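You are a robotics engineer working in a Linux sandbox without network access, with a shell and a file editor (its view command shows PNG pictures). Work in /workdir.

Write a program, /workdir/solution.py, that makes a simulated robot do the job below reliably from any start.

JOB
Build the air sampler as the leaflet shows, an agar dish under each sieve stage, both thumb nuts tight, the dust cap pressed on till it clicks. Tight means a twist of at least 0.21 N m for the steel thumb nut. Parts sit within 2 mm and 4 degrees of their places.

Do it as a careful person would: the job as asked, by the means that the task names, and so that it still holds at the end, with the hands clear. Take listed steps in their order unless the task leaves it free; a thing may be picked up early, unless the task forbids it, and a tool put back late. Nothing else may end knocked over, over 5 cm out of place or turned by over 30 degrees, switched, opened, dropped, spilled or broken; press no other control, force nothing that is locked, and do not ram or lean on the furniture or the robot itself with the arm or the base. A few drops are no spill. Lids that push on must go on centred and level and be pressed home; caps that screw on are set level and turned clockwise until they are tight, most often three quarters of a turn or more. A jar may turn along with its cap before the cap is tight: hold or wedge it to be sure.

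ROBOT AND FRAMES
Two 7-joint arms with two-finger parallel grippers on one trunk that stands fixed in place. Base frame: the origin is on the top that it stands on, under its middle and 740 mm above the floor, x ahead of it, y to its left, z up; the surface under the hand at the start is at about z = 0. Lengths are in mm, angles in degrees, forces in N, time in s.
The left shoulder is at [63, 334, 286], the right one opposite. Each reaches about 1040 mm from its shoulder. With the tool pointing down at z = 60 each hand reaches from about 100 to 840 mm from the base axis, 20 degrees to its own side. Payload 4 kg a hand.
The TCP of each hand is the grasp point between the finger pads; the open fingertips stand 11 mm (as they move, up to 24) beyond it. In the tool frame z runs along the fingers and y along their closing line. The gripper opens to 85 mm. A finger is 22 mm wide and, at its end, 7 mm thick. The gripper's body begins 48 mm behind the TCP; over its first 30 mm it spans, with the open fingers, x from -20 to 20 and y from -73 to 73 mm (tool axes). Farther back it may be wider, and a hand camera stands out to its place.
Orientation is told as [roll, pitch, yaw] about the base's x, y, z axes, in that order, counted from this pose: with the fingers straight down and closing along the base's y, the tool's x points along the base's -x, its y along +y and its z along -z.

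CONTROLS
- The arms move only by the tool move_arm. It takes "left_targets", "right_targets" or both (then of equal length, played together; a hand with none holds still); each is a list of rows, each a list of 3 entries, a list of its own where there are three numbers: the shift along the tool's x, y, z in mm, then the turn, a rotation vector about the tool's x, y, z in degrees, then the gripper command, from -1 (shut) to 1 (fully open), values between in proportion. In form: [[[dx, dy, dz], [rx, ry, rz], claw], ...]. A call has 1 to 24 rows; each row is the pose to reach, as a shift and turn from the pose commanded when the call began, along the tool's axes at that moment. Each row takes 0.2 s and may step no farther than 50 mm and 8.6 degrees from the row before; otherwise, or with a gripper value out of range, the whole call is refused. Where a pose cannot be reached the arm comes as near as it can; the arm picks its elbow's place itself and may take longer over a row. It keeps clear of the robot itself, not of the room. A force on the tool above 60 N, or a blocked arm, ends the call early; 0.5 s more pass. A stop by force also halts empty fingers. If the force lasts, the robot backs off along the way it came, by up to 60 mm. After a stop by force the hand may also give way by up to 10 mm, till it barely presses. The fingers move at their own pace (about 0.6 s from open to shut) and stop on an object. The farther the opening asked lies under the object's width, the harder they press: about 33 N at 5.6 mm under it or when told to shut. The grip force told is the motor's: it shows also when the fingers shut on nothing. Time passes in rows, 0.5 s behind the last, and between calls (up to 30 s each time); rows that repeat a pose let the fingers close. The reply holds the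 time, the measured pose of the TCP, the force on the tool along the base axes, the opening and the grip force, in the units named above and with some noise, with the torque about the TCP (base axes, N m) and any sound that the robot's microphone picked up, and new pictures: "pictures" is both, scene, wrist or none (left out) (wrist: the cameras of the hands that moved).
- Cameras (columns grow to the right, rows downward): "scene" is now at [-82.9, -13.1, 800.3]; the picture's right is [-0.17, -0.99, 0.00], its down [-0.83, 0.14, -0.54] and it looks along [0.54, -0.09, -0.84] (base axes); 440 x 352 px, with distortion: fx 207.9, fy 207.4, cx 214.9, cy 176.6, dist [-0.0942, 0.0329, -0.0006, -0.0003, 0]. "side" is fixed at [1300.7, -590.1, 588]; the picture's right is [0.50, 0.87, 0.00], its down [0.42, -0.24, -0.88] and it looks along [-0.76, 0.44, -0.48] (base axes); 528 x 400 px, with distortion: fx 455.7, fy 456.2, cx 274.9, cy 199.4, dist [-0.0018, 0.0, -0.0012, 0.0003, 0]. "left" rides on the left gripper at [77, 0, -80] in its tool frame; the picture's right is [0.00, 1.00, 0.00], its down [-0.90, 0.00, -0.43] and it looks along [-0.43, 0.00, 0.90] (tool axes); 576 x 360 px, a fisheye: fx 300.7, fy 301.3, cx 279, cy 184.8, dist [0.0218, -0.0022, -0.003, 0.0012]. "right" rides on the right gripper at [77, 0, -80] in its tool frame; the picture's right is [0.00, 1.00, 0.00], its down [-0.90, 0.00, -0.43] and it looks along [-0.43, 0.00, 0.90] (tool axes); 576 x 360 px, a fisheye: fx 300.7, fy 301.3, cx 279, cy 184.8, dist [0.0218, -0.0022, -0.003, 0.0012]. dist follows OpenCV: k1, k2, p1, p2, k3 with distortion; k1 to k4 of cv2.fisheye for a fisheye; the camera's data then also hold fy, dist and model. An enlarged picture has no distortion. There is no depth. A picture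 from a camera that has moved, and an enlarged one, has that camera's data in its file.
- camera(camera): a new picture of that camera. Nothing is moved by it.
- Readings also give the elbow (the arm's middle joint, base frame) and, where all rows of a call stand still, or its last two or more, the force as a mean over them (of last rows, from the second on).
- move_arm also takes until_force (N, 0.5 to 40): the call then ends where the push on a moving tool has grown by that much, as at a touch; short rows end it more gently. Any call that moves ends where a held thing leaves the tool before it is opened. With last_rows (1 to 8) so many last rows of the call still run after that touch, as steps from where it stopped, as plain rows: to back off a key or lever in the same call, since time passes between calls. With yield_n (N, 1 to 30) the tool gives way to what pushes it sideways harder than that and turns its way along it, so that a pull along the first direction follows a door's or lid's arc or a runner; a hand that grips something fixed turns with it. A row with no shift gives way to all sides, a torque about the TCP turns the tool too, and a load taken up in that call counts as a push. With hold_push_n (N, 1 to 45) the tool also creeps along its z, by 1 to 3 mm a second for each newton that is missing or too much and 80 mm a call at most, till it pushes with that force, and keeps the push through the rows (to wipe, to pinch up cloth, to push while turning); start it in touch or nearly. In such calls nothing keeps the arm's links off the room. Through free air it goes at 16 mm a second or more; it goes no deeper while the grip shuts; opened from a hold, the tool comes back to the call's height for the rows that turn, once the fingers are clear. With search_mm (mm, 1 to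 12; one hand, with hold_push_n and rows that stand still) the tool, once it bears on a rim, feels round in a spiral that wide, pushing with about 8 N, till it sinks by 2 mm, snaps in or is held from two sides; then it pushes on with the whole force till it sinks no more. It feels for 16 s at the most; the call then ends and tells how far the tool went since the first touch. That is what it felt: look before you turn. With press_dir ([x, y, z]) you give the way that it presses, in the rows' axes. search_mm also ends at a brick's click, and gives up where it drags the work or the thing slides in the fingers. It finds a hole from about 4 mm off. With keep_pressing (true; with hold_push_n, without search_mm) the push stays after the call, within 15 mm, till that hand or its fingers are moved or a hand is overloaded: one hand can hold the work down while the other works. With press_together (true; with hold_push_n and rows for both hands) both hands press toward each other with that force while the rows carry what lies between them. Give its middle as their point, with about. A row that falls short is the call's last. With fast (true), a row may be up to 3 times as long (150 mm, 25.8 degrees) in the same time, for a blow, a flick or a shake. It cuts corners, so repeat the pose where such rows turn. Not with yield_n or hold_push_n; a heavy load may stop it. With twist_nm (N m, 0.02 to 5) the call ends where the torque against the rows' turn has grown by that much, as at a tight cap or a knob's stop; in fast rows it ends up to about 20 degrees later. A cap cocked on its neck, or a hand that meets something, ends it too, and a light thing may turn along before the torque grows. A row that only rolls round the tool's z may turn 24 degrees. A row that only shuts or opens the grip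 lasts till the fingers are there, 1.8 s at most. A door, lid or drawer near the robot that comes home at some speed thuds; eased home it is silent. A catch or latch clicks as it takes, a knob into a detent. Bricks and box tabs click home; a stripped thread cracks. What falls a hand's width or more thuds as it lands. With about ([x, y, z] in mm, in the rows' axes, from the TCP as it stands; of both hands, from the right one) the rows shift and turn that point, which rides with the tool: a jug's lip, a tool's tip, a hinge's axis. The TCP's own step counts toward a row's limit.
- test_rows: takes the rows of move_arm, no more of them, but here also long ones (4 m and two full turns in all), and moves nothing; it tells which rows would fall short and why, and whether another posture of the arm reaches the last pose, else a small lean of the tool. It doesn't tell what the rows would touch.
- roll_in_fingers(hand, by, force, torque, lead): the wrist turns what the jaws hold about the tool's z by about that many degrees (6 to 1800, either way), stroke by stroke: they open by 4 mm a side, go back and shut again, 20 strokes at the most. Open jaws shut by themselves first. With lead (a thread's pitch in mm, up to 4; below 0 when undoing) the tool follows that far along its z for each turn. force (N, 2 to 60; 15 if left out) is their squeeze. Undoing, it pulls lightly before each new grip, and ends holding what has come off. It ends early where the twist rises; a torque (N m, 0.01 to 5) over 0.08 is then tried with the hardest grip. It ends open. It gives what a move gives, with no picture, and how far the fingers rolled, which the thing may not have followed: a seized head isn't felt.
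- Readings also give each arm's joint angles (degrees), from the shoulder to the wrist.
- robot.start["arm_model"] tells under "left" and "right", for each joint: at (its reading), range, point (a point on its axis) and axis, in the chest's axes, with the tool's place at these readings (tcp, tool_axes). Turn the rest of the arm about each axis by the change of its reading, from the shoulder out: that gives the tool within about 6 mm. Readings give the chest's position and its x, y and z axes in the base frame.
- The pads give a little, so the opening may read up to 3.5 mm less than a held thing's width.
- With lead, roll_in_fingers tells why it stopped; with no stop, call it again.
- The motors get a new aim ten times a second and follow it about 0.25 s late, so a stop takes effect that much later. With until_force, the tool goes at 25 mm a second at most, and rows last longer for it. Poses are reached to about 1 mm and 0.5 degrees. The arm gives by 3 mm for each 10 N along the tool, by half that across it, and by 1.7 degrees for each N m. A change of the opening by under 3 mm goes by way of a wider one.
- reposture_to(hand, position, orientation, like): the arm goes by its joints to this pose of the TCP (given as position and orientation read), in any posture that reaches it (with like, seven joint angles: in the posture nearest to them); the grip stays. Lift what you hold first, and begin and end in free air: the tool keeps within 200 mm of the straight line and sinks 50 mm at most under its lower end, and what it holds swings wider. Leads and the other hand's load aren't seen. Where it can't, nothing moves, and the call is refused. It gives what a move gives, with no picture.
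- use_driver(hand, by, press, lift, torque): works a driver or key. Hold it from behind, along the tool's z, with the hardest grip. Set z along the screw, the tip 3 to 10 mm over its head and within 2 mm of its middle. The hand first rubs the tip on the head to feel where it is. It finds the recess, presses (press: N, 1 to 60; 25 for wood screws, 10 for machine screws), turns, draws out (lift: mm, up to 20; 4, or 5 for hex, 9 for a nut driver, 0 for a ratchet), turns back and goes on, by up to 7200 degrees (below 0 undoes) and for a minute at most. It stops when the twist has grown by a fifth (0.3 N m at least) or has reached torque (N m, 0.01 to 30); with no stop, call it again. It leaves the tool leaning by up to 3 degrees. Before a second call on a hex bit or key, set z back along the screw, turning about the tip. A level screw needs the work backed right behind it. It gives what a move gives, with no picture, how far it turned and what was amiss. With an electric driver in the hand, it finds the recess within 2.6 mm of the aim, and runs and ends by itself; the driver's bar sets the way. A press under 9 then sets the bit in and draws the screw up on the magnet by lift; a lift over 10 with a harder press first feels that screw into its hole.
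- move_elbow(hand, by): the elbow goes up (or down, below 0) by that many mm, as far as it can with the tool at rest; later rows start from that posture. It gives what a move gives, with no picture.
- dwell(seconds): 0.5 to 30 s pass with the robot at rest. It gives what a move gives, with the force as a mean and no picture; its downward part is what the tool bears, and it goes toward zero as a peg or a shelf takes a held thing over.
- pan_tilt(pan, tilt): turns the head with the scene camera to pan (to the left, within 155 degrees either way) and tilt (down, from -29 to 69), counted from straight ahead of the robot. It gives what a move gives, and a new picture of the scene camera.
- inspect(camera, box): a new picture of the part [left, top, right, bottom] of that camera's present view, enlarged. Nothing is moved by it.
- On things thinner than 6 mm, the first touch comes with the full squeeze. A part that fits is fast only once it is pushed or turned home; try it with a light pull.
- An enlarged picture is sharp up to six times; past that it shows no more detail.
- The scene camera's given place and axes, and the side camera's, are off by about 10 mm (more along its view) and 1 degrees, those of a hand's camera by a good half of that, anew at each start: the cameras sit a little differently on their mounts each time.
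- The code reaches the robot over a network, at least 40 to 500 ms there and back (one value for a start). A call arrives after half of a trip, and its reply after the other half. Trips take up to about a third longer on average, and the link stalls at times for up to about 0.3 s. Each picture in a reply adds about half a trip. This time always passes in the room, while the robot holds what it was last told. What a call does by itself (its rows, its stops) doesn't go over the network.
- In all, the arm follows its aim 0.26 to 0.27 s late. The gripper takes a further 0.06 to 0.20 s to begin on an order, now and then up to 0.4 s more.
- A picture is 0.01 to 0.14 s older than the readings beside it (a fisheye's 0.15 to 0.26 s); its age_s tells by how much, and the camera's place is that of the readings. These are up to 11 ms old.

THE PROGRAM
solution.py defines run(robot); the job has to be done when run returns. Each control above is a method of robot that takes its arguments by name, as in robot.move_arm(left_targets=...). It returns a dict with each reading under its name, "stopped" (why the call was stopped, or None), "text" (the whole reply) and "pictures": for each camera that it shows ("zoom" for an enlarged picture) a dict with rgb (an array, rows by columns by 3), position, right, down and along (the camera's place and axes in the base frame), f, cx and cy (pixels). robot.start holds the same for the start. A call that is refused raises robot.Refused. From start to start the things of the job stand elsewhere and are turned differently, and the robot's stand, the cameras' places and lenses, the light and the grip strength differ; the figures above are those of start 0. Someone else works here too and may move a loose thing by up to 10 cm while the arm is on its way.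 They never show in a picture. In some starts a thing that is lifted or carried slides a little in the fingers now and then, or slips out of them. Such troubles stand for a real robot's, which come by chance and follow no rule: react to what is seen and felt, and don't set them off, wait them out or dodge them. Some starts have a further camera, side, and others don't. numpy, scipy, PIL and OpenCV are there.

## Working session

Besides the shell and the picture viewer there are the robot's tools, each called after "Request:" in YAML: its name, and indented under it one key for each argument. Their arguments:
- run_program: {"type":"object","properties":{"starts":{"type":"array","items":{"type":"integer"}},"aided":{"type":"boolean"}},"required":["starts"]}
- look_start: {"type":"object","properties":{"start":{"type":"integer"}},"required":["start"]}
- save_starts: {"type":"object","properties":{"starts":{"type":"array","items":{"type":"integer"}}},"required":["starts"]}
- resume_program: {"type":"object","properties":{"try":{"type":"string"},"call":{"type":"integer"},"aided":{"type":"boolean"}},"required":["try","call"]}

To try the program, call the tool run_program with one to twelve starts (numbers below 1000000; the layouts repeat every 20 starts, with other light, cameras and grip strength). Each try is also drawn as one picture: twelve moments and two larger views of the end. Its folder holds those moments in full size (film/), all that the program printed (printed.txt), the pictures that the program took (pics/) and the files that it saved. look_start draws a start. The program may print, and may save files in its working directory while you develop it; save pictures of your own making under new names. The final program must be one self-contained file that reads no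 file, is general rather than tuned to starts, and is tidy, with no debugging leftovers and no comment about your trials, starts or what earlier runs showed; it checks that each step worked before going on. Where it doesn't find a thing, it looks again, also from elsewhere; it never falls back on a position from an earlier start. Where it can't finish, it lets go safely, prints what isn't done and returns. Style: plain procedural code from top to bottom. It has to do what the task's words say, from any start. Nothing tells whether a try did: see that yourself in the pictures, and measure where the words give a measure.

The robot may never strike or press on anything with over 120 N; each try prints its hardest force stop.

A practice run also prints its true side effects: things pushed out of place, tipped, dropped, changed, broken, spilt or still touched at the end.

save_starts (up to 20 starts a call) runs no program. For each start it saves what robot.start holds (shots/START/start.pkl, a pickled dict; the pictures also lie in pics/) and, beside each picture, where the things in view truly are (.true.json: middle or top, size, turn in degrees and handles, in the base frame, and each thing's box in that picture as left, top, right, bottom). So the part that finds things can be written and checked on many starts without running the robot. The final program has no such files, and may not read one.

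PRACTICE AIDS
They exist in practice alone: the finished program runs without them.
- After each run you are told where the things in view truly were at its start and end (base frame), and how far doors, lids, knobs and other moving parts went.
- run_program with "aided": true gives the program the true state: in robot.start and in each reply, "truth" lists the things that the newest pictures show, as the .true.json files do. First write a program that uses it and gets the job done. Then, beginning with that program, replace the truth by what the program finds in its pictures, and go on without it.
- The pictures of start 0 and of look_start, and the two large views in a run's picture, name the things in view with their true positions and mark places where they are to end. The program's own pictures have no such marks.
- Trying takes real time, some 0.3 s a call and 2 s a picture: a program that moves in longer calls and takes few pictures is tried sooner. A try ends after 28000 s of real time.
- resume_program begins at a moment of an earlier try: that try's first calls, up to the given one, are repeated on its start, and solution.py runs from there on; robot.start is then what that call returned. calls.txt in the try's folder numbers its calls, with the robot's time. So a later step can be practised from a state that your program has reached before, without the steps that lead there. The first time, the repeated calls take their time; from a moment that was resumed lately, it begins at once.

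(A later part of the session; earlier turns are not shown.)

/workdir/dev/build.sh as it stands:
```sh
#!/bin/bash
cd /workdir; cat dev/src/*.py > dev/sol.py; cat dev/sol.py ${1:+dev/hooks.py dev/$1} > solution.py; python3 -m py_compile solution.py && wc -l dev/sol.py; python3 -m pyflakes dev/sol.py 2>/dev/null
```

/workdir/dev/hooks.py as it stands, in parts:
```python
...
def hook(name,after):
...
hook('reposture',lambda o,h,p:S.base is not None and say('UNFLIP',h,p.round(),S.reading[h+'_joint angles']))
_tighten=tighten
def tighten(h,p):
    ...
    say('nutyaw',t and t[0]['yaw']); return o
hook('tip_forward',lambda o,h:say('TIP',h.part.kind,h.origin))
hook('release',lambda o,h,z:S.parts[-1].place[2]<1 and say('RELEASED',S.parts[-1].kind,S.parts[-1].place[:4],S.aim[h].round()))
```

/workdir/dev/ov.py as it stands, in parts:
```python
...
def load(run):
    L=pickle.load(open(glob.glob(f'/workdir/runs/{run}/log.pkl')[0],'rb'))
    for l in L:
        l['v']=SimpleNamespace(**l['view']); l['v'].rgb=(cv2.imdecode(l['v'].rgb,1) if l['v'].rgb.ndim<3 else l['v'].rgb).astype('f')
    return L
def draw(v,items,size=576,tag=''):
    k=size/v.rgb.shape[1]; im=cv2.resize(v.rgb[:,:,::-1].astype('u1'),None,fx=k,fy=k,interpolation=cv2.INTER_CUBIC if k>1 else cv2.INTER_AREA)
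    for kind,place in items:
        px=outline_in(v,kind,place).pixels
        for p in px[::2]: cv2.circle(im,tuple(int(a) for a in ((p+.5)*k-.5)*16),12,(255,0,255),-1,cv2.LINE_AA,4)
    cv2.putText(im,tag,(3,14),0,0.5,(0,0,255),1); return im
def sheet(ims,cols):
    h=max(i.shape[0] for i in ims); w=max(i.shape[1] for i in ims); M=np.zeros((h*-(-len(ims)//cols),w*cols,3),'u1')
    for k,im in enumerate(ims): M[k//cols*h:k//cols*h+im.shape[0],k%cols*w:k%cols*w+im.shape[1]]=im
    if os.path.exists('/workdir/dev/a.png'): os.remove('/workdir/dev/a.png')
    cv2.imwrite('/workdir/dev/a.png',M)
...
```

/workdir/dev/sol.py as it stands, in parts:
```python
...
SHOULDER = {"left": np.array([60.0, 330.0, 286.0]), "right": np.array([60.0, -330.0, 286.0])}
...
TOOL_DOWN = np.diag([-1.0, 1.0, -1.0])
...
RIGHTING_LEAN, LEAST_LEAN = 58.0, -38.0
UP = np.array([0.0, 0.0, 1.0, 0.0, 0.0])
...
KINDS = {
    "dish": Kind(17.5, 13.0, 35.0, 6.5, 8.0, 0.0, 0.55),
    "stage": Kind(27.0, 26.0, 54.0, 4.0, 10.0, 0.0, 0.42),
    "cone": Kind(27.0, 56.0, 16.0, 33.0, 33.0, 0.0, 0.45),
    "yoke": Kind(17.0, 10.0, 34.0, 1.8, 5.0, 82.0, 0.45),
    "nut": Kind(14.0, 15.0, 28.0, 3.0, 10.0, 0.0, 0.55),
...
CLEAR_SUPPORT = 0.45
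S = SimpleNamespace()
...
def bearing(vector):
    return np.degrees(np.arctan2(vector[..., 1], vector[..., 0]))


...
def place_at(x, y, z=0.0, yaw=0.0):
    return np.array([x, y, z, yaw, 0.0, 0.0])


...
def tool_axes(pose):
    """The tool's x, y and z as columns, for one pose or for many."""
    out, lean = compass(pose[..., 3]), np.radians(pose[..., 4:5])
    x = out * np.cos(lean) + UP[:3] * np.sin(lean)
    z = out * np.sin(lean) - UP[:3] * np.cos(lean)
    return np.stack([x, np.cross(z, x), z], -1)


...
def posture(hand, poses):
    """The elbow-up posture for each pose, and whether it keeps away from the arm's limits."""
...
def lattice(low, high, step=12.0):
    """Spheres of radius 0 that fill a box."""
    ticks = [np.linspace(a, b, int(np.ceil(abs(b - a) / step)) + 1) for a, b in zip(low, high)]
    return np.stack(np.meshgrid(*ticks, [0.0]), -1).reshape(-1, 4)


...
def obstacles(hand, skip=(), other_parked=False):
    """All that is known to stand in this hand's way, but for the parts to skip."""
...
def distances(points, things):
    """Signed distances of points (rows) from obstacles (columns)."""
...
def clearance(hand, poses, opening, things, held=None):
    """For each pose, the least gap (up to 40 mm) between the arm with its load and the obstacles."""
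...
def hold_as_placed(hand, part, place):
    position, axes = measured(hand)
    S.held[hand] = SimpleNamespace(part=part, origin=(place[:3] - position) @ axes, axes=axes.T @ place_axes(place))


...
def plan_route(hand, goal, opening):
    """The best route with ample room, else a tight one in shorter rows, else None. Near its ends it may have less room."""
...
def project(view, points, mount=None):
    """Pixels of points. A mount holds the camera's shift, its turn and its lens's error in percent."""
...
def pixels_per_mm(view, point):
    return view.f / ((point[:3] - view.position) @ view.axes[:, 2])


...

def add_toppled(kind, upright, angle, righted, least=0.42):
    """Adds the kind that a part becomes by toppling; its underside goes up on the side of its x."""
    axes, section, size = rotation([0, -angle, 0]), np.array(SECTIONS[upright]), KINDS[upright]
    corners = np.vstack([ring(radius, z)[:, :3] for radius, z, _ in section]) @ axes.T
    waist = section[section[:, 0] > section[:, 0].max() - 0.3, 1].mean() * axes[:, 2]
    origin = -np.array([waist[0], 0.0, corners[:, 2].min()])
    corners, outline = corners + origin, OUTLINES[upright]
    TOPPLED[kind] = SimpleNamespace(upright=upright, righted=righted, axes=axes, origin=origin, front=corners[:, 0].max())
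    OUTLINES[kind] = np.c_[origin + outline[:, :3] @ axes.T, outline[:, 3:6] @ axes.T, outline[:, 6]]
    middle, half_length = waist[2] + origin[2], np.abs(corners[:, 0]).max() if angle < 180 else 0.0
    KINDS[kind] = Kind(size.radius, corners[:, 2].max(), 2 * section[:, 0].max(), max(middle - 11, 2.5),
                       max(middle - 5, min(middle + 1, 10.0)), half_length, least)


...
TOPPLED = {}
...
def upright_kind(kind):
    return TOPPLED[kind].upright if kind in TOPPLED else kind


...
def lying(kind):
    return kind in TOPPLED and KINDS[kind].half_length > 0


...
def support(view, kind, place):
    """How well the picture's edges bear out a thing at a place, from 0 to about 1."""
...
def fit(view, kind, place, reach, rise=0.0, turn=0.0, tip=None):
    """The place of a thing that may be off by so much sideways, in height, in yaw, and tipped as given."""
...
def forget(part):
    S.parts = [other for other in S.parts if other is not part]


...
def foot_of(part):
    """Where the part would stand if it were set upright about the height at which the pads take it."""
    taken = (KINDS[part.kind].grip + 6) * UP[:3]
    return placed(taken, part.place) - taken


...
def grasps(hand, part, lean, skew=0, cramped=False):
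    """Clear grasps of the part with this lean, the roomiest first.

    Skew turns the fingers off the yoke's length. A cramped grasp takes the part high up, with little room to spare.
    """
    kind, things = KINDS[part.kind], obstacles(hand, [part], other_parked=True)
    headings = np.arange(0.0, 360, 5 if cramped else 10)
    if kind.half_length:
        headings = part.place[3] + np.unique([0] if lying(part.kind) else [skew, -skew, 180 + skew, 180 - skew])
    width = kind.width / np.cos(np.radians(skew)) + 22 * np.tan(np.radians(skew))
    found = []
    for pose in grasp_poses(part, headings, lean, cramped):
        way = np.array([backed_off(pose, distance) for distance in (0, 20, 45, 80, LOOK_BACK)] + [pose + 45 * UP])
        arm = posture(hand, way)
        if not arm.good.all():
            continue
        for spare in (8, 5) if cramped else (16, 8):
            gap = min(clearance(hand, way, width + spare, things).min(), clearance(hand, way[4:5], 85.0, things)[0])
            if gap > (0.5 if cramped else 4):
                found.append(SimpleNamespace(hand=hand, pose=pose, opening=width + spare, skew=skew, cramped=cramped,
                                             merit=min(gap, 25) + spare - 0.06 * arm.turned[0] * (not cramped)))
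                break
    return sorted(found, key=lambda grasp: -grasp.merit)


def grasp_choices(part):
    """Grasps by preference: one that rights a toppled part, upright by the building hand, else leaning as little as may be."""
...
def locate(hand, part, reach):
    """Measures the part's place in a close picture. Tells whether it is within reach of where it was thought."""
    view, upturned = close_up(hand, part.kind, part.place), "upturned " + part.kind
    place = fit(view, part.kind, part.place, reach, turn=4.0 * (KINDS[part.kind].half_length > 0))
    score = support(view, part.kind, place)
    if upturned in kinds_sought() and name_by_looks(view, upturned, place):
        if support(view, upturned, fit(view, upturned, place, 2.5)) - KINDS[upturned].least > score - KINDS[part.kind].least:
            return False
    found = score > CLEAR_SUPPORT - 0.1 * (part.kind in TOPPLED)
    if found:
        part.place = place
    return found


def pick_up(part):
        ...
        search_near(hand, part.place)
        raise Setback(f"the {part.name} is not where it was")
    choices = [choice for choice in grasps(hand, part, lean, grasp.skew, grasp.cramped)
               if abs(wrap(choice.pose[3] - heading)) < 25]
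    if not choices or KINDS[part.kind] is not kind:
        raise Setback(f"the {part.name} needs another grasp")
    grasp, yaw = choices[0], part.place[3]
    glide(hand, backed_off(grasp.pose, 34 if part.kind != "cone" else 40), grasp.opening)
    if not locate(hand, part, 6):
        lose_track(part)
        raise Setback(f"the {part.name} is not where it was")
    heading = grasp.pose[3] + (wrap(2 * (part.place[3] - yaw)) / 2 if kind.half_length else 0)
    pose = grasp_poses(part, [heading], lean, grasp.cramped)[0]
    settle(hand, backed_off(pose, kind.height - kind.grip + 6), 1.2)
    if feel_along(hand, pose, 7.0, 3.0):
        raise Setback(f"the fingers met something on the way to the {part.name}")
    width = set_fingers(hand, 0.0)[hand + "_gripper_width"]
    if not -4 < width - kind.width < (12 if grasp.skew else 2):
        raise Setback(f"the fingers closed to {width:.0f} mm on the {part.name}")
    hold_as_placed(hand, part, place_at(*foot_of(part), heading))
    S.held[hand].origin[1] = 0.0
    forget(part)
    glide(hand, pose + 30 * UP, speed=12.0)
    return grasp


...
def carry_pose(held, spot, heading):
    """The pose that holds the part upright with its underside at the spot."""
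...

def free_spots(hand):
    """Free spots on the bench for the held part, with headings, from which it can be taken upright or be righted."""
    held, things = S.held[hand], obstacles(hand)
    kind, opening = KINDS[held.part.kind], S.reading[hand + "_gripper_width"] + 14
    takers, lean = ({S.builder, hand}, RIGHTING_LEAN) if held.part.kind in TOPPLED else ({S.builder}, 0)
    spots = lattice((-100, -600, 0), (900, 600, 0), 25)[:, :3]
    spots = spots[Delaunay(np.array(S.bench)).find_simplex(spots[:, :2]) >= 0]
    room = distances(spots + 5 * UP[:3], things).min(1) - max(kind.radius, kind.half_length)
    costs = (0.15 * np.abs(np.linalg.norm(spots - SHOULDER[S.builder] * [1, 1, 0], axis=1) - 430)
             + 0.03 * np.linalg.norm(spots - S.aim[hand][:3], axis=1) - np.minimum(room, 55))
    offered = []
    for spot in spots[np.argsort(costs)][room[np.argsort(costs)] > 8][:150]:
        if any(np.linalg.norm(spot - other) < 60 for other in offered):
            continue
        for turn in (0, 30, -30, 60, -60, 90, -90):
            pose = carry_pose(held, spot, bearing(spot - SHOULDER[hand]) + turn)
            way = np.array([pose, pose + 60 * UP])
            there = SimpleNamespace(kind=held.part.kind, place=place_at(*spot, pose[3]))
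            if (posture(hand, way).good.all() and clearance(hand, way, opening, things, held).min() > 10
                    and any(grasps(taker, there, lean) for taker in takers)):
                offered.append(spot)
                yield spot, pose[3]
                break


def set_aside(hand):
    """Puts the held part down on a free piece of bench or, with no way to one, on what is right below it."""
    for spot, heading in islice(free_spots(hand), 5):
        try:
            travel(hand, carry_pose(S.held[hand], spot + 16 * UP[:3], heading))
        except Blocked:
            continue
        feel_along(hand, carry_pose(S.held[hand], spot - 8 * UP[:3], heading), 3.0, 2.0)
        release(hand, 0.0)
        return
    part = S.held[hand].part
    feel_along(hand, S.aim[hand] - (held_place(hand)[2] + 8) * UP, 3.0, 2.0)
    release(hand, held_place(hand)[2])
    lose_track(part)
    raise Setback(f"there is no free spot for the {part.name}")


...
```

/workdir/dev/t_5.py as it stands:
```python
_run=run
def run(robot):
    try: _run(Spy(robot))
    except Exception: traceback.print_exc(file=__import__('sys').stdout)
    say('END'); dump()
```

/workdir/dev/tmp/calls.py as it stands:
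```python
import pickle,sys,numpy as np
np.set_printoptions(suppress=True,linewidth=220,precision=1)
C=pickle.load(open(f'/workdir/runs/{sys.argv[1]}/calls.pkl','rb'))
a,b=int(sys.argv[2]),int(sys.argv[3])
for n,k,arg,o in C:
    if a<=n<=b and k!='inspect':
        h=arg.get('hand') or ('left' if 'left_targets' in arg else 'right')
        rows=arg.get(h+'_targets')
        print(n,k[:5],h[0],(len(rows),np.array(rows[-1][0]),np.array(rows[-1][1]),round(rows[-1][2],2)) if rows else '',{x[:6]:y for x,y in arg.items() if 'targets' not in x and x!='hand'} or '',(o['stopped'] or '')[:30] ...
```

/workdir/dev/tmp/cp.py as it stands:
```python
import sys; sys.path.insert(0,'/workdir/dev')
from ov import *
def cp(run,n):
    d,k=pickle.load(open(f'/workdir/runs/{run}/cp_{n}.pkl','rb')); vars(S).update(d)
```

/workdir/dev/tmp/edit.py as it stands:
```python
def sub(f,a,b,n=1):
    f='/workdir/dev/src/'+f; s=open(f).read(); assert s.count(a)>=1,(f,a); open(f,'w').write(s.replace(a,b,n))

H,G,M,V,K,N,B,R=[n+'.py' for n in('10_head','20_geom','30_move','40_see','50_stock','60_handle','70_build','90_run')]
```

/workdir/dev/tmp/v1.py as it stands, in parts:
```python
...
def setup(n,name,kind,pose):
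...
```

```bash
cd /workdir/dev/tmp; cat > v2.py <<'E'
from v1 import *
hand=setup(39,'nut','upturned nut',np.array([644,-368,24,70,58.]))
held, things = S.held[hand], obstacles(hand)
kind, opening = KINDS[held.part.kind], S.reading[hand + "_gripper_width"] + 14
spots = lattice((-100, -600, 0), (900, 600, 0), 25)[:, :3]
spots = spots[Delaunay(np.array(S.bench)).find_simplex(spots[:, :2]) >= 0]
room = distances(spots + 5 * UP[:3], things).min(1) - max(kind.radius, kind.half_length)
print(len(spots),(room>8).sum(), S.base, S.leaflet, held.part.kind)
print([(p.name,p.place[:2].round()) for p in S.parts])
from collections import Counter
C=Counter(); ok=[]
for spot in spots[room>8]:
    for turn in range(-150,151,30):
        pose = carry_pose(held, spot, bearing(spot - SHOULDER[hand]) + turn)
        way = np.array([pose, pose + 60 * UP])
        there = SimpleNamespace(kind=held.part.kind, place=place_at(*spot, pose[3]))
        a=posture(hand, way).good.all(); b=a and clearance(hand, way, opening, things, held).min() > 10
        c=b and bool(grasps(hand,there,58.)); d=b and bool(grasps(hand,there,0))
        C[turn,a,b,c,d]+=1
        if c: ok.append((spot[:2],turn))
for k in sorted(C): print(k,C[k])
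print(ok, pose)
E
python3 v2.py
```

```text
527 342 [ 550.9  -185.29    0.02   -0.04    0.      0.  ] [504.   66.    0.  347.5   0.    0. ] lying nut
[('dish', array([664., -89.])), ('yoke', array([868.,   5.])), ('red', array([ 523., -108.])), ('blue', array([ 298., -211.])), ('orange', array([ 176., -111.])), ('green', array([ 451., -315.])), ('cap', array([ 700., -358.])), ('nut', array([ 791., -255.])), ('dish', array([ 579., -356.])), ('cone', array([ 697., -193.])), ('dish', array([ 846., -360.])), ('yellow', array([ 178., -347.])), ('dish', array([ 525., -277.])), ('dish', array([ 991., -328.]))]
(-150, np.False_, np.False_, np.False_, np.False_) 245
(-150, np.True_, np.False_, np.False_, np.False_) 42
(-150, np.True_, np.True_, False, False) 47
(-150, np.True_, np.True_, False, True) 8
(-120, np.False_, np.False_, np.False_, np.False_) 178
(-120, np.True_, np.False_, np.False_, np.False_) 90
(-120, np.True_, np.True_, False, False) 26
(-120, np.True_, np.True_, False, True) 48
(-90, np.False_, np.False_, np.False_, np.False_) 99
(-90, np.True_, np.False_, np.False_, np.False_) 124
(-90, np.True_, np.True_, False, False) 23
(-90, np.True_, np.True_, False, True) 96
(-60, np.False_, np.False_, np.False_, np.False_) 112
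(-60, np.True_, np.False_, np.False_, np.False_) 110
(-60, np.True_, np.True_, False, False) 29
(-60, np.True_, np.True_, False, True) 91
(-30, np.False_, np.False_, np.False_, np.False_) 138
(-30, np.True_, np.False_, np.False_, np.False_) 120
(-30, np.True_, np.True_, False, False) 23
(-30, np.True_, np.True_, False, True) 61
(0, np.False_, np.False_, np.False_, np.False_) 146
(0, np.True_, np.False_, np.False_, np.False_) 127
(0, np.True_, np.True_, False, False) 22
(0, np.True_, np.True_, False, True) 47
(30, np.False_, np.False_, np.False_, np.False_) 138
(30, np.True_, np.False_, np.False_, np.False_) 136
(30, np.True_, np.True_, False, False) 21
(30, np.True_, np.True_, False, True) 47
(60, np.False_, np.False_, np.False_, np.False_) 112
(60, np.True_, np.False_, np.False_, np.False_) 155
(60, np.True_, np.True_, False, False) 21
(60, np.True_, np.True_, False, True) 54
(90, np.False_, np.False_, np.False_, np.False_) 99
(90, np.True_, np.False_, np.False_, np.False_) 157
(90, np.True_, np.True_, False, False) 15
(90, np.True_, np.True_, False, True) 71
(120, np.False_, np.False_, np.False_, np.False_) 178
(120, np.True_, np.False_, np.False_, np.False_) 99
(120, np.True_, np.True_, False, False) 19
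(120, np.True_, np.True_, False, True) 46
(150, np.False_, np.False_, np.False_, np.False_) 245
(150, np.True_, np.False_, np.False_, np.False_) 45
(150, np.True_, np.True_, False, False) 50
(150, np.True_, np.True_, False, True) 2
[] [406.67  44.69  28.94 196.15 -32.  ]
```

```bash
cd /workdir/dev; sed -n 143,178p ../runs/030_start82/printed.txt | sed -E 's/ +/ /g' | cut -c1-220; python3 tmp/calls.py 030_start82 248 254 | cut -c1-250
```

```text
#232 t746 TIP lying nut [-1.59 -0.03 34.63]
 #234 t759.5 move_arm {'until_force': 3.0} stop: stopped in row 11 (right hand): the force on the tool changed by as much as p [659.4, -333.1, 28.3] F [0.1, 0.1, 1.4] T [-0.07, -0.01, 0.01] w 27.0 
 #235 TRUTH NEW steel thumb nut [650.0, -348.0, 14.0] tilt 90
#236 t763 RELEASED lying nut [ 648.99 -349.88 0. 58.21] [ 660. -334. 66. 58. -32.]
#237 t763 TOPPLED nut ([650.0, -348.0, 14.0], 90)
#237 t763 CHECKPOINT RECOVER
#245 t781 FALLEN nut guess [ 649. -350. 0.] nut found [ 652.14 -346.12 0. 0. 0. 0. ] score 0.22 margin -0.33 true- [-2.14 -1.88 6.5 90. ]
#245 t781 FALLEN nut guess [ 649. -350. 0.] lying nut found [ 652.57 -346.69 0. 238.33 0. 0. ] score 0.46 margin 0.04 true- [-2.57 -1.31 0.15 90. ]
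#245 t781 FALLEN nut guess [ 649. -350. 0.] upturned nut found [ 652.48 -347.95 0. 0. 0. 0. ] score 0.24 margin -0.26 true- [-2.48 -0.05 6.55 90. ]
#247 t799 APPROACH nut lying nut right [ 653. -347. 27. 238. 0.] open 44 skew 0 merit 33.3
#249 t800 locate nut True [ 652.56 -346.41 0. 238.43] sup 0.53 true- [-2.56 -1.59 0.15 90. ]
#250 t802 settle err [-0.56 0.61 -0.59 -0.13 0. ]
 #251 t805.2 move_arm {'until_force': 7.0} stop: p [652.1, -346.3, 26.8] F [-0.5, 0.2, 0.0] T [0.01, -0.01, 0.06] w 43.7 
#253 t809 picked [-0.35 0. 27.2 ] w 26.7 f 37.5
 #254 t814.2 move_arm {} stop: stopped in row 14 (right hand): the held thing left the tool; the commanded p [664.7, -348.5, 56.6] F [-0.7, 0.3, 0.1] T [0.03, 0.0, -0.03] w 0.0 
the nut has slipped out of the fingers
#254 t814 CHECKPOINT RECOVER
 #255 TRUTH NEW steel thumb nut [674.0, -344.0, 14.0] tilt 90
#262 t829 FALLEN nut guess [ 661. -348. 30.] nut found [ 675.04 -345.31 0. 0. 0. 0. ] score 0.23 margin -0.32 true- [-1.04 1.31 6.5 90. ]
#262 t829 FALLEN nut guess [ 661. -348. 30.] lying nut found [ 674.48 -341.93 0. 296.63 0. 0. ] score 0.44 margin 0.02 true- [-0.48 -2.07 0.15 90. ]
#262 t829 FALLEN nut guess [ 661. -348. 30.] upturned nut found [ 677. -346.58 0. 0. 0. 0. ] score 0.24 margin -0.26 true- [-3. 2.58 6.55 90. ]
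#266 t851 FALLEN nut guess [ 661. -348. 30.] nut found [ 675.18 -346.92 0. 0. 0. 0. ] score 0.23 margin -0.32 true- [-1.18 2.92 6.5 90. ]
#266 t851 FALLEN nut guess [ 661. -348. 30.] lying nut found [ 674.35 -341.9 0. 296.79 0. 0. ] score 0.45 margin 0.03 true- [-0.35 -2.1 0.15 90. ]
#266 t851 FALLEN nut guess [ 661. -348. 30.] upturned nut found [ 676.84 -346.75 0. 0. 0. 0. ] score 0.23 margin -0.27 true- [-2.84 2.75 6.55 90. ]
#268 t866 stock right [ 661. -348.] 150 14 missing ['nut']
#270 t877 stock right [ 661. -348.] 290 14 missing ['nut']
#271 t891 APPROACH nut right [ 791. -255. 28. 10. 8.] open 44 skew 0 merit 40.7
#272 t891 stock right [ 791. -255.] 125 14 missing 
#274 t900 locate nut True [ 790.17 -255.1 0. 0. ] sup 0.56 true- [-0.17 0.1 0.5 0. ]
#275 t902 settle err [ 0.06 -0.48 -1.49 0.1 -0.3 ]
 #276 t904.2 move_arm {'until_force': 7.0} stop: p [791.3, -255.6, 28.0] F [0.1, -0.3, -0.1] T [-0.01, 0.0, 0.02] w 44.4 
#278 t908 picked [-4.75 0. 27.1 ] w 27.7 f 38.5
 #280 t916.8 move_arm {'until_force': 3.0} stop: stopped in row 11 (right hand): the force on the tool changed by as much as p [251.5, 26.9, 27.0] F [-0.7, 0.1, 1.2] T [0.0, 0.0, 0.05] w 27.2 
#282 t920 RELEASED nut [251.01 26. 0. 61.9 ] [251. 26. 65. 62. 8.]
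#283 t920 STANDS nut ([251.0, 26.0, 8.0], 0)
#283 t920 END
248 move_ r (4, array([ 0. , -0.1, 81. ]), array([-0., -0., -0.]), 0.03)   [651.1, -344.9, 60.5] [-0.1, 0.0, 58.3] F [0.5, -0.4, -0.1] 43.7
250 move_ r (3, array([-0.1, -0.3,  3.1]), array([-0. , -0. , -0.1]), 0.03)   [652.0, -345.8, 57.0] [-0.1, 0.0, 58.3] F [-0.5, 1.1, 0.3] 43.7
251 move_ r (12, array([ 0. , -0.1, 30.7]), array([-0., -0., -0.]), 0.03) {'until_': 7.0}  [652.1, -346.3, 26.8] [-0.1, 0.0, 58.3] F [-0.5, 0.2, 0.0] 43.7
252 move_ r (3, array([0., 0., 0.]), array([0., 0., 0.]), -1.0)   [652.2, -346.6, 27.2] [-0.1, 0.0, 58.3] F [-0.1, 0.0, 0.1] 26.7
253 move_ r (5, array([  0.,   0., -30.]), array([0., 0., 0.]), -1.0)   [652.3, -346.7, 56.9] [-0.1, 0.0, 58.3] F [-0.2, 0.0, -0.2] 26.7
254 move_ r (21, array([ -7.8, -17.9,   0. ]), array([  -0. ,   -0. , -153.5]), -1.0)  stopped in row 14 (right hand) [664.7, -348.5, 56.6] [0.2, -0.1, 146.5] F [-0.7, 0.3, 0.1] 0.0
```

```bash
cd /workdir/dev/tmp; cat > v3.py <<'E'
from cp import *
cp('030_start82',237); S.fallen=[]
L=[l for l in load('030_start82') if 238<=l['n']<=266]
ims=[]
for l in L:
    v=l['v']; S.mount['right']=l['mount']
    t=[t for t in l['truth'] if 'nut' in t['name'] and t.get('tilt',0)>45]
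    if not t: continue
    c=np.array(t[0]['centre']); print(l['n'],l['why'],v.rgb.shape,t[0]['centre'],t[0]['yaw'],pixels_per_mm(v,c))
    best=[]
    for yaw in ((58,238) if l['n']<254 else (117,297)):
        p=place_at(c[0],c[1],0,yaw); p=fit(v,'lying nut',p,3.0,turn=6.0); best.append(p); print('   ',p,support(v,'lying nut',p))
    px=project(v,c); r=int(26*pixels_per_mm(v,c))
    w=SimpleNamespace(**vars(v)); x0,y0=max(int(px[0])-r,0),max(int(px[1])-r,0); w.rgb=v.rgb[y0:y0+2*r,x0:x0+2*r]; w.middle=v.middle-[x0,y0]
    ims+=[draw(w,[],300,str(l['n']))]+[draw(w,[('lying nut',p)],300) for p in best]
sheet(ims[:18],6)
E
python3 v3.py
```

```text
243 find_stray (576, 576, 3) [650.0, -348.0, 14.0] 148.0 2.831813110339656
    [ 652.35 -347.09    0.     58.28    0.      0.  ] 0.30454245407504255
    [ 652.44 -346.96    0.    238.26    0.      0.  ] 0.4712786812137692
245 find_stray (576, 576, 3) [650.0, -348.0, 14.0] 148.0 2.8455160647107443
    [ 652.9 -346.7    0.    59.2    0.     0. ] 0.34345534098245956
    [ 652.68 -346.42    0.    238.44    0.      0.  ] 0.44257739802547474
249 close_up (576, 576, 3) [650.0, -348.0, 14.0] 148.0 10.251138116419233
    [ 652.48 -346.61    0.     58.14    0.      0.  ] 0.2933878584263882
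    [ 652.59 -346.43    0.    238.2     0.      0.  ] 0.5228980071548586
260 find_stray (576, 576, 3) [674.0, -344.0, 14.0] -153.0 2.8070873992216687
    [ 674.53 -341.94    0.    116.41    0.      0.  ] 0.3453060119993011
    [ 674.47 -341.97    0.    296.53    0.      0.  ] 0.46930591891111123
262 find_stray (576, 576, 3) [674.0, -344.0, 14.0] -153.0 2.837823869722875
    [ 674.5  -342.16    0.    116.85    0.      0.  ] 0.2875417458861096
    [ 674.55 -341.86    0.    296.81    0.      0.  ] 0.4108294696881061
264 find_stray (576, 576, 3) [674.0, -344.0, 14.0] -153.0 2.855710415604404
    [ 674.21 -342.02    0.    116.62    0.      0.  ] 0.3484509951423944
    [ 674.19 -342.06    0.    296.66    0.      0.  ] 0.4587967161330123
266 find_stray (576, 576, 3) [674.0, -344.0, 14.0] -153.0 2.884190296205883
    [ 674.89 -341.8     0.    117.4     0.      0.  ] 0.32832721247354985
    [ 674.44 -341.79    0.    296.95    0.      0.  ] 0.422608166276843
```

View /workdir/dev/a.png

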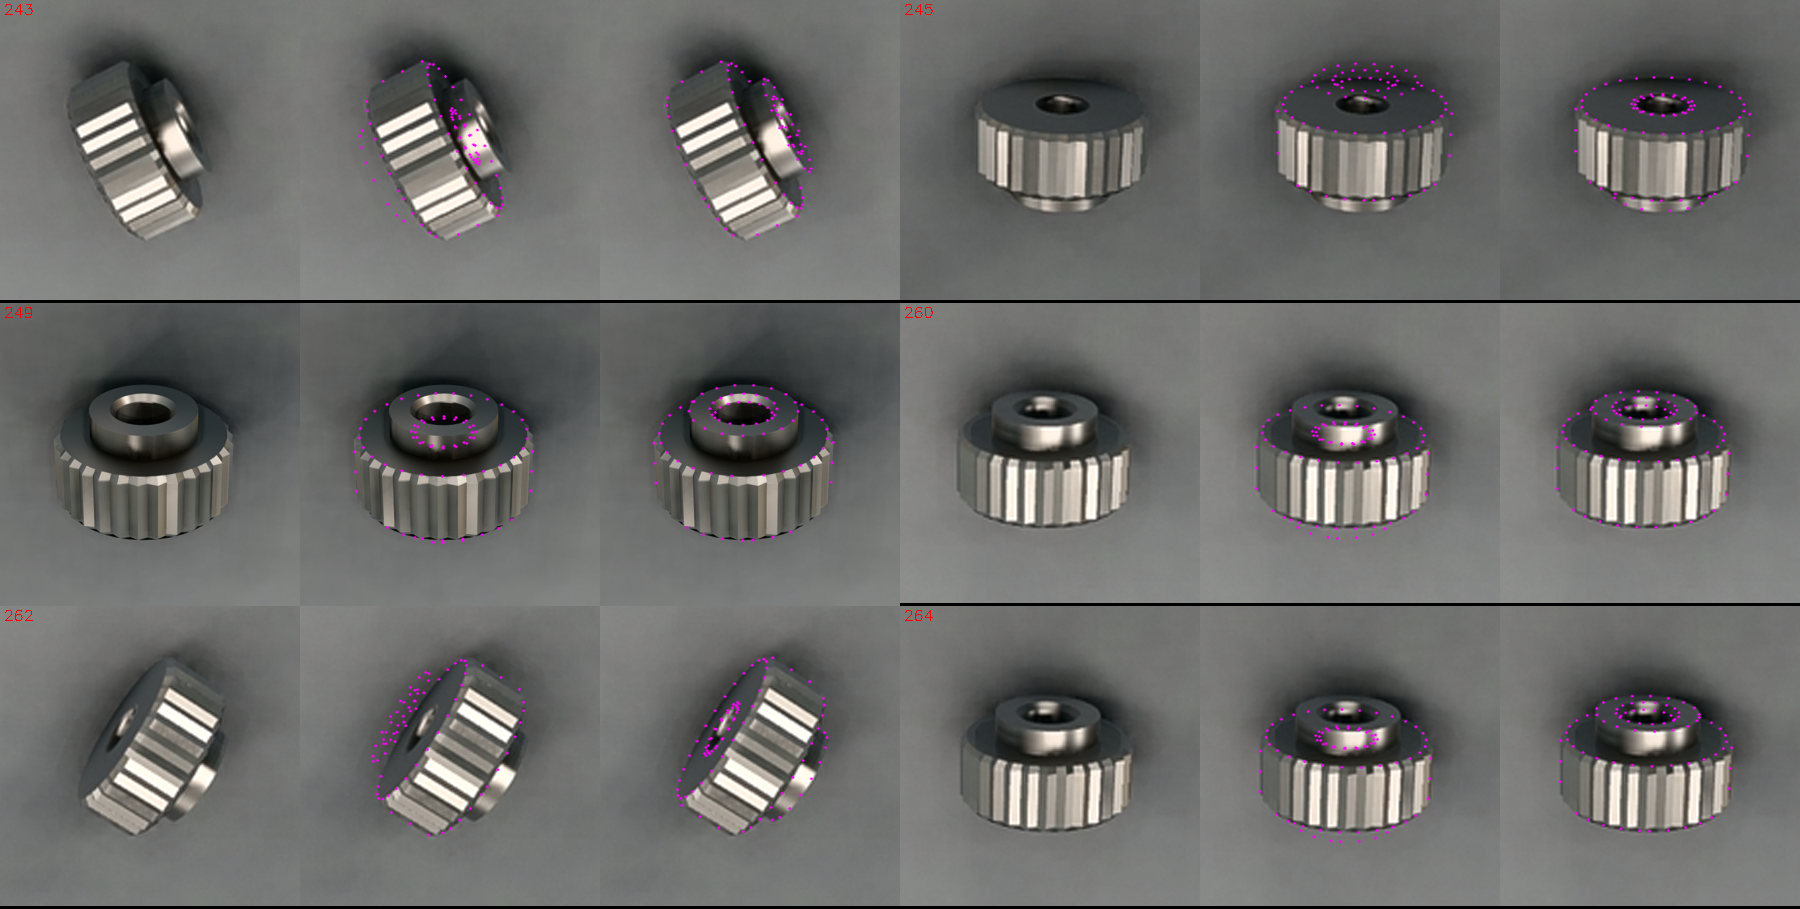

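```bash
cd /workdir/dev; grep -h -E "FALLEN.*lying|APPROACH.*lying|locate|RELEASED lying|TRUTH NEW.*tilt (9|11)" ../runs/030_start81/printed.txt | grep -A1 -E "lying|TRUTH" | sed -E 's/ +/ /g' | cut -c1-200
```

```text
 #106 TRUTH NEW blue sieve stage [349.0, 172.0, 41.0] tilt 90
 #108 TRUTH NEW blue sieve stage [353.0, 175.0, 27.0] tilt 90
#109 t368 RELEASED lying stage [350.36 176.19 0. 120.22] [346. 184. 78. 120. -32.]
#110 t373 APPROACH blue lying stage right [358. 163. 36. 120. 58.] open 69 skew 0 merit 26.4
#126 t409 FALLEN blue guess [350. -25. 0.] lying stage found [347.33 -18.51 0. 108.14 0. 0. ] score 0.2 margin -0.22 true- [ 3.67 -6.49 -13.69 180. ]
#133 t449 locate blue True [349.64 -24.83 0. 0. ] sup 0.57 true- [ 1.36 -0.17 -0. 180. ]
 #142 TRUTH NEW blue sieve stage [355.0, -26.0, 27.0] tilt 90
#143 t473 RELEASED lying stage [ 350.43 -24.72 0. -140.53] [343. -31. 78. 219. -32.]
#144 t478 APPROACH blue lying stage left [ 362. -15. 36. -141. 58.] open 69 skew 0 merit 24.6
#146 t479 locate blue True [ 351.76 -27.99 0. -142.37] sup 0.45 true- [ 3.24 1.99 0.31 90. ]
--
 #183 TRUTH NEW white dust cap [350.0, 174.0, 28.0] tilt 90
 #185 TRUTH NEW white dust cap [350.0, 174.0, 11.0] tilt 90
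#186 t590 RELEASED lying cap [350.12 173.56 0. 119.95] [341. 188. 67. 120. -32.]
#187 t595 APPROACH cap lying cap right [361. 155. 25. 120. 58.] open 40 skew 0 merit 20.2
#203 t628 FALLEN cap guess [ 24. 126. 0.] lying cap found [ 24.22 131.25 0. 95.49 0. 0. ] score 0.3 margin -0.12 true- [ -0.22 -5.25 11.21 180. ]
#210 t666 locate cap False [ 23.35 127.26 0. 0. ] sup 0.15 true- [ 0.65 -1.26 15. 180. ]
#217 t681 FALLEN cap guess [ 23. 127. 0.] lying cap found [ 22.03 127.41 0. 193.82 0. 0. ] score 0.32 margin -0.1 true- [ 1.97 -1.41 11.21 180. ]
#224 t717 locate cap False [ 23.35 127.26 0. 0. ] sup 0.15 true- [ 0.65 -1.26 15. 180. ]
#231 t732 FALLEN cap guess [ 23. 127. 0.] lying cap found [ 17.73 124.63 0. 25.37 0. 0. ] score 0.28 margin -0.14 true- [ 6.27 1.37 11.21 180. ]
#238 t765 locate cap False [ 23.35 127.26 0. 0. ] sup 0.16 true- [ 0.65 -1.26 15. 180. ]
#245 t780 FALLEN cap guess [ 23. 127. 0.] lying cap found [ 24.09 130.36 0. 281.12 0. 0. ] score 0.29 margin -0.13 true- [ -0.09 -4.36 11.21 180. ]
 #261 TRUTH NEW agar dish [330.0, 179.0, 18.0] tilt 90
#262 t846 RELEASED lying dish [325.16 174.86 0. 122.67] [315. 190. 69. 122. -32.]
#263 t850 APPROACH dish lying dish right [337. 157. 28. 123. 58.] open 51 skew 0 merit 18.5
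 #268 TRUTH NEW agar dish [323.0, 177.0, 17.0] tilt 90
#280 t890 FALLEN dish guess [300. 175. 0.] lying dish found [297.12 179.18 0. 312.52 0. 0. ] score 0.19 margin -0.23 true- [ 2.88 -4.18 -10.49 180. ]
#283 t900 locate dish True [299.17 175.3 0. 0. ] sup 0.59 true- [ 0.83 -0.3 0.6 180. ]
 #290 TRUTH NEW agar dish [318.0, 172.0, 18.0] tilt 90
#291 t918 RELEASED lying dish [324.16 174.94 0. 122.29] [315. 190. 69. 122. -32.]
#293 t925 APPROACH dish lying dish right [336. 157. 28. 122. 58.] open 51 skew 0 merit 18.5
#295 t927 locate dish True [316.87 171.78 0. 119.68] sup 0.39 true- [-0.87 -0.78 0.51 90. ]
--
 #328 TRUTH NEW inlet cone [344.0, 161.0, 42.0] tilt 90
 #330 TRUTH NEW inlet cone [340.0, 174.0, 18.0] tilt 114
#331 t1019 RELEASED lying stage [349.57 149.28 0. 118.79] [346. 157. 77. 119. -32.]
#336 t1030 FALLEN cone guess [350. 149. 0.] lying cone found [348.51 157.12 0. 296.21 0. 0. ] score 0.51 margin 0.09 true- [ -8.51 16.88 -9.04 114. ]
#339 t1060 APPROACH cone lying cone right [349. 157. 36. 296. 0.] open 70 skew 0 merit 17.0
#341 t1062 locate cone True [348.9 156.36 0. 296.84] sup 0.62 true- [ -8.9 17.64 -9.04 114. ]
 #346 TRUTH NEW inlet cone [262.0, 204.0, 108.0] tilt 113
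 #347 TRUTH NEW inlet cone [238.0, 235.0, 35.0] tilt 113
 #349 TRUTH NEW inlet cone [238.0, 237.0, 18.0] tilt 113
#350 t1088 RELEASED lying cone [224.51 250.9 0. 134.44] [225. 250. 75. 134. -0.]
#352 t1095 APPROACH cone lying cone right [233. 242. 36. 134. 58.] open 70 skew 0 merit 27.0
#354 t1096 locate cone True [223.13 251.46 0. 134.09] sup 0.44 true- [ 14.87 -14.46 -9.04 113. ]
```

```bash
cd /workdir/dev/tmp; cat > e40.py <<'E'
from edit import *
sub(V,"def add_toppled(kind, upright, angle, righted, least=0.42):","def add_toppled(kind, upright, angle, righted, least=0.35):")
sub(N,"    if not locate(hand, part, 6):","    if not locate(hand, part, 12 if lying(part.kind) else 6):")
sub(N,"    found = score > CLEAR_SUPPORT - 0.1 * (part.kind in TOPPLED)","    found = score > CLEAR_SUPPORT - 0.12 * (part.kind in TOPPLED)")
sub(N,"np.unique([0] if lying(part.kind) else [skew, -skew, 180 + skew, 180 - skew])","np.unique([0] if lean == RIGHTING_LEAN else [skew, -skew, 180 + skew, 180 - skew])")
sub(N,"    hold_as_placed(hand, part, place_at(*foot_of(part), heading))","    hold_as_placed(hand, part, place_at(*foot_of(part), part.place[3] if lying(part.kind) else heading))")
s=open('/workdir/dev/src/'+N).read()
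a=s.index('def free_spots'); b=s.index('def set_aside')
new='''def free_spots(hand):
    """Free spots on the bench for the held part, with headings, from which it can be righted or else be taken upright."""
    held, things = S.held[hand], obstacles(hand)
    kind, opening = KINDS[held.part.kind], S.reading[hand + "_gripper_width"] + 14
    takers, leans = ({S.builder, hand}, (RIGHTING_LEAN, 0)) if held.part.kind in TOPPLED else ({S.builder}, (0,))
    spots = lattice((-100, -600, 0), (900, 600, 0), 25)[:, :3]
    spots = spots[Delaunay(np.array(S.bench)).find_simplex(spots[:, :2]) >= 0]
    room = distances(spots + 5 * UP[:3], things).min(1) - max(kind.radius, kind.half_length)
    costs = (0.15 * np.abs(np.linalg.norm(spots - SHOULDER[S.builder] * [1, 1, 0], axis=1) - 430)
             + 0.03 * np.linalg.norm(spots - S.aim[hand][:3], axis=1) - np.minimum(room, 55))
    for lean in leans:
        offered = []
        for spot, turn in product(spots[np.argsort(costs)][room[np.argsort(costs)] > 8], (0, 30, -30, 60, -60, 90, -90, 120, -120)):
            if len(offered) == 5 or any(np.linalg.norm(spot - other) < 60 for other in offered):
                continue
            pose = carry_pose(held, spot, bearing(spot - SHOULDER[hand]) + turn)
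            way = np.array([pose, pose + 60 * UP])
            there = SimpleNamespace(kind=held.part.kind, place=place_at(*spot, bearing(tool_axes(pose) @ held.axes[:, 0])))
            if (posture(hand, way).good.all() and clearance(hand, way, opening, things, held).min() > 10
                    and any(grasps(taker, there, lean) for taker in takers)):
                offered.append(spot)
                yield spot, pose[3]


'''
s=s[:a]+new+s[b:]
s=s.replace("    for spot, heading in islice(free_spots(hand), 5):","    for spot, heading in free_spots(hand):")
open('/workdir/dev/src/'+N,'w').write(s)
E
python3 e40.py; cd ..; ./build.sh t_5.py; cd tmp; cat > v4.py <<'E'
from v1 import *
for a in [(39,'nut','upturned nut',np.array([644,-368,24,70,58.])),(51,'blue','upturned stage',np.array([298,-211,24,160,58.])),(83,'cap','upturned cap',np.array([683,-358,24,0,58.])),(104,'dish','upturned dish',np.array([530,-289,24,110,58.]))]:
    hand=setup(*a); t=time.time()
    for spot,h in free_spots(hand):
        goal=carry_pose(S.held[hand],spot+16*UP[:3],h); r=plan_route(hand,goal,S.reading[hand+'_gripper_width'])
        print(a[1],spot[:2],round(h),r is not None,round(time.time()-t))
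        if r is not None: break
    # now lying; take upright, look for righting spots
    part=S.held[hand].part; part.place=place_at(*spot,h); S.held[hand]=None; S.parts.append(part); S.aim[hand]=goal+30*UP
    g=next(grasp_choices(part)); print('  grasp',g.hand,g.pose.round())
    S.aim[hand]=g.pose; S.reading[hand+'_position']=g.pose[:3]; S.reading[hand+'_orientation']=Rotation.from_matrix(tool_axes(g.pose)@TOOL_DOWN).as_euler('xyz',degrees=True)
    hold_as_placed(hand,part,part.place); forget(part); S.aim[hand]=g.pose+30*UP; t=time.time()
    for spot,h in islice(free_spots(hand),3):
        there=SimpleNamespace(kind=part.kind,place=place_at(*spot,bearing(tool_axes(carry_pose(S.held[hand],spot,h))@S.held[hand].axes[:,0])))
        print('   next',spot[:2],round(h),bool(grasps(hand,there,58.)),round(time.time()-t))
E
python3 v4.py
```

```text
1913 dev/sol.py
nut [400. -75.] 37 True 15
  grasp right [400. -75.  27.  37.   0.]
   next [ 650. -300.] 63 True 7
   next [ 525. -325.] 91 True 9
   next [ 725. -275.] 5 True 10
blue [ 675. -275.] 65 False 10
blue [400. -75.] 37 False 12
blue [350. -25.] 16 False 12
blue [275.  25.] 119 False 13
blue [ 375. -150.] 30 False 13
blue [200.  25.] 98 False 14
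  grasp right [200.  25.  36.  98.   0.]
   next [600. -75.] -35 True 9
   next [ 700. -275.] 65 True 9
   next [ 775. -325.] 0 True 9
cap [400. -75.] 37 True 12
  grasp right [400. -75.  27.  37.   0.]
   next [ 725. -325.] 0 True 9
   next [ 525. -325.] 91 True 9
   next [ 675. -275.] 65 True 10
dish [ 375. -100.] 36 True 12
  grasp right [ 375. -100.   30.   36.    0.]
   next [ 550. -300.] 94 True 6
   next [ 700. -275.] 5 True 9
   next [ 775. -325.] 0 True 10
```

```bash
cd /workdir/dev/tmp; cat > v5.py <<'E'
from cp import *
for run in ('030_start81','030_start82'):
  for l in load(run):
    if l.get('kind','').startswith('lying') and 'ok' in l:
        v=l['v']; S.mount[v.camera]=l['mount']; k=l['kind']
        t=min([t for t in l['truth'] if upright_kind(k) in t['name']],key=lambda t:np.linalg.norm(np.array(t['centre'][:2])-l['place'][:2]))
        for dx,dy in ((0,0),(7,0),(0,-9),(-6,6)):
            t0=time.time(); p=fit(v,k,l['place']+[dx,dy,0,2,0,0],12,turn=4.0); print(l['n'],k,p[:4],round(support(v,k,p),2),t['centre'],t['tilt'],round(time.time()-t0,1))
E
python3 v5.py
```

```text
146 lying stage [ 352.39  -28.75    0.   -141.09] 0.48 [355.0, -26.0, 27.0] 90 0.9
146 lying stage [ 352.39  -28.75    0.   -141.09] 0.48 [355.0, -26.0, 27.0] 90 0.7
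146 lying stage [ 352.41  -28.72    0.   -141.25] 0.48 [355.0, -26.0, 27.0] 90 0.8
146 lying stage [ 352.39  -28.75    0.   -141.09] 0.47 [355.0, -26.0, 27.0] 90 0.9
295 lying dish [316.16 171.36   0.   121.57] 0.56 [316.0, 171.0, 18.0] 90 0.4
295 lying dish [316.16 171.36   0.   121.57] 0.56 [316.0, 171.0, 18.0] 90 0.4
295 lying dish [316.16 171.36   0.   121.57] 0.56 [316.0, 171.0, 18.0] 90 0.4
295 lying dish [316.16 171.36   0.   121.57] 0.57 [316.0, 171.0, 18.0] 90 0.4
341 lying cone [348.9  156.38   0.   296.99] 0.62 [340.0, 174.0, 18.0] 114 1.1
341 lying cone [348.76 156.25   0.   294.97] 0.61 [340.0, 174.0, 18.0] 114 1.0
341 lying cone [348.91 156.37   0.   297.01] 0.62 [340.0, 174.0, 18.0] 114 1.1
341 lying cone [348.88 156.37   0.   296.79] 0.62 [340.0, 174.0, 18.0] 114 1.0
354 lying cone [223.12 251.46   0.   134.1 ] 0.44 [238.0, 237.0, 18.0] 113 1.2
354 lying cone [223.1  251.46   0.   134.12] 0.44 [238.0, 237.0, 18.0] 113 1.0
354 lying cone [223.12 251.46   0.   134.1 ] 0.44 [238.0, 237.0, 18.0] 113 1.0
354 lying cone [223.12 251.46   0.   134.1 ] 0.44 [238.0, 237.0, 18.0] 113 1.1
191 lying cap [ 674.12 -276.07    0.    245.1 ] 0.54 [674.0, -276.0, 11.0] 90 0.4
191 lying cap [ 674.12 -276.07    0.    245.1 ] 0.54 [674.0, -276.0, 11.0] 90 0.3
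191 lying cap [ 674.12 -276.07    0.    245.1 ] 0.54 [674.0, -276.0, 11.0] 90 0.4
191 lying cap [ 674.12 -276.08    0.    245.11] 0.54 [674.0, -276.0, 11.0] 90 0.4
202 lying cap [ 726.39 -326.01    0.      0.38] 0.64 [725.0, -326.0, 11.0] 90 0.3
202 lying cap [ 726.39 -326.01    0.      0.37] 0.64 [725.0, -326.0, 11.0] 90 0.2
202 lying cap [ 726.39 -326.01    0.      0.37] 0.64 [725.0, -326.0, 11.0] 90 0.2
202 lying cap [ 726.39 -326.01    0.      0.32] 0.64 [725.0, -326.0, 11.0] 90 0.3
249 lying nut [ 652.57 -346.41    0.    238.43] 0.53 [650.0, -348.0, 14.0] 90 0.5
249 lying nut [ 652.58 -346.42    0.    238.36] 0.53 [650.0, -348.0, 14.0] 90 0.4
249 lying nut [ 652.57 -346.41    0.    238.43] 0.53 [650.0, -348.0, 14.0] 90 0.4
249 lying nut [ 652.55 -346.4     0.    238.5 ] 0.53 [650.0, -348.0, 14.0] 90 0.4
```

```bash
cd /workdir/dev; python3 - <<'E'
s=open('hooks.py').read()
a=s.index('_tighten=tighten'); b=s.index("hook('tip_forward'")
open('hooks.py','w').write(s[:a]+s[b:])
E
./build.sh t_5.py; rm -rf tmp/src_v3; cp -r src tmp/src_v3
```

```text
1913 dev/sol.py
```

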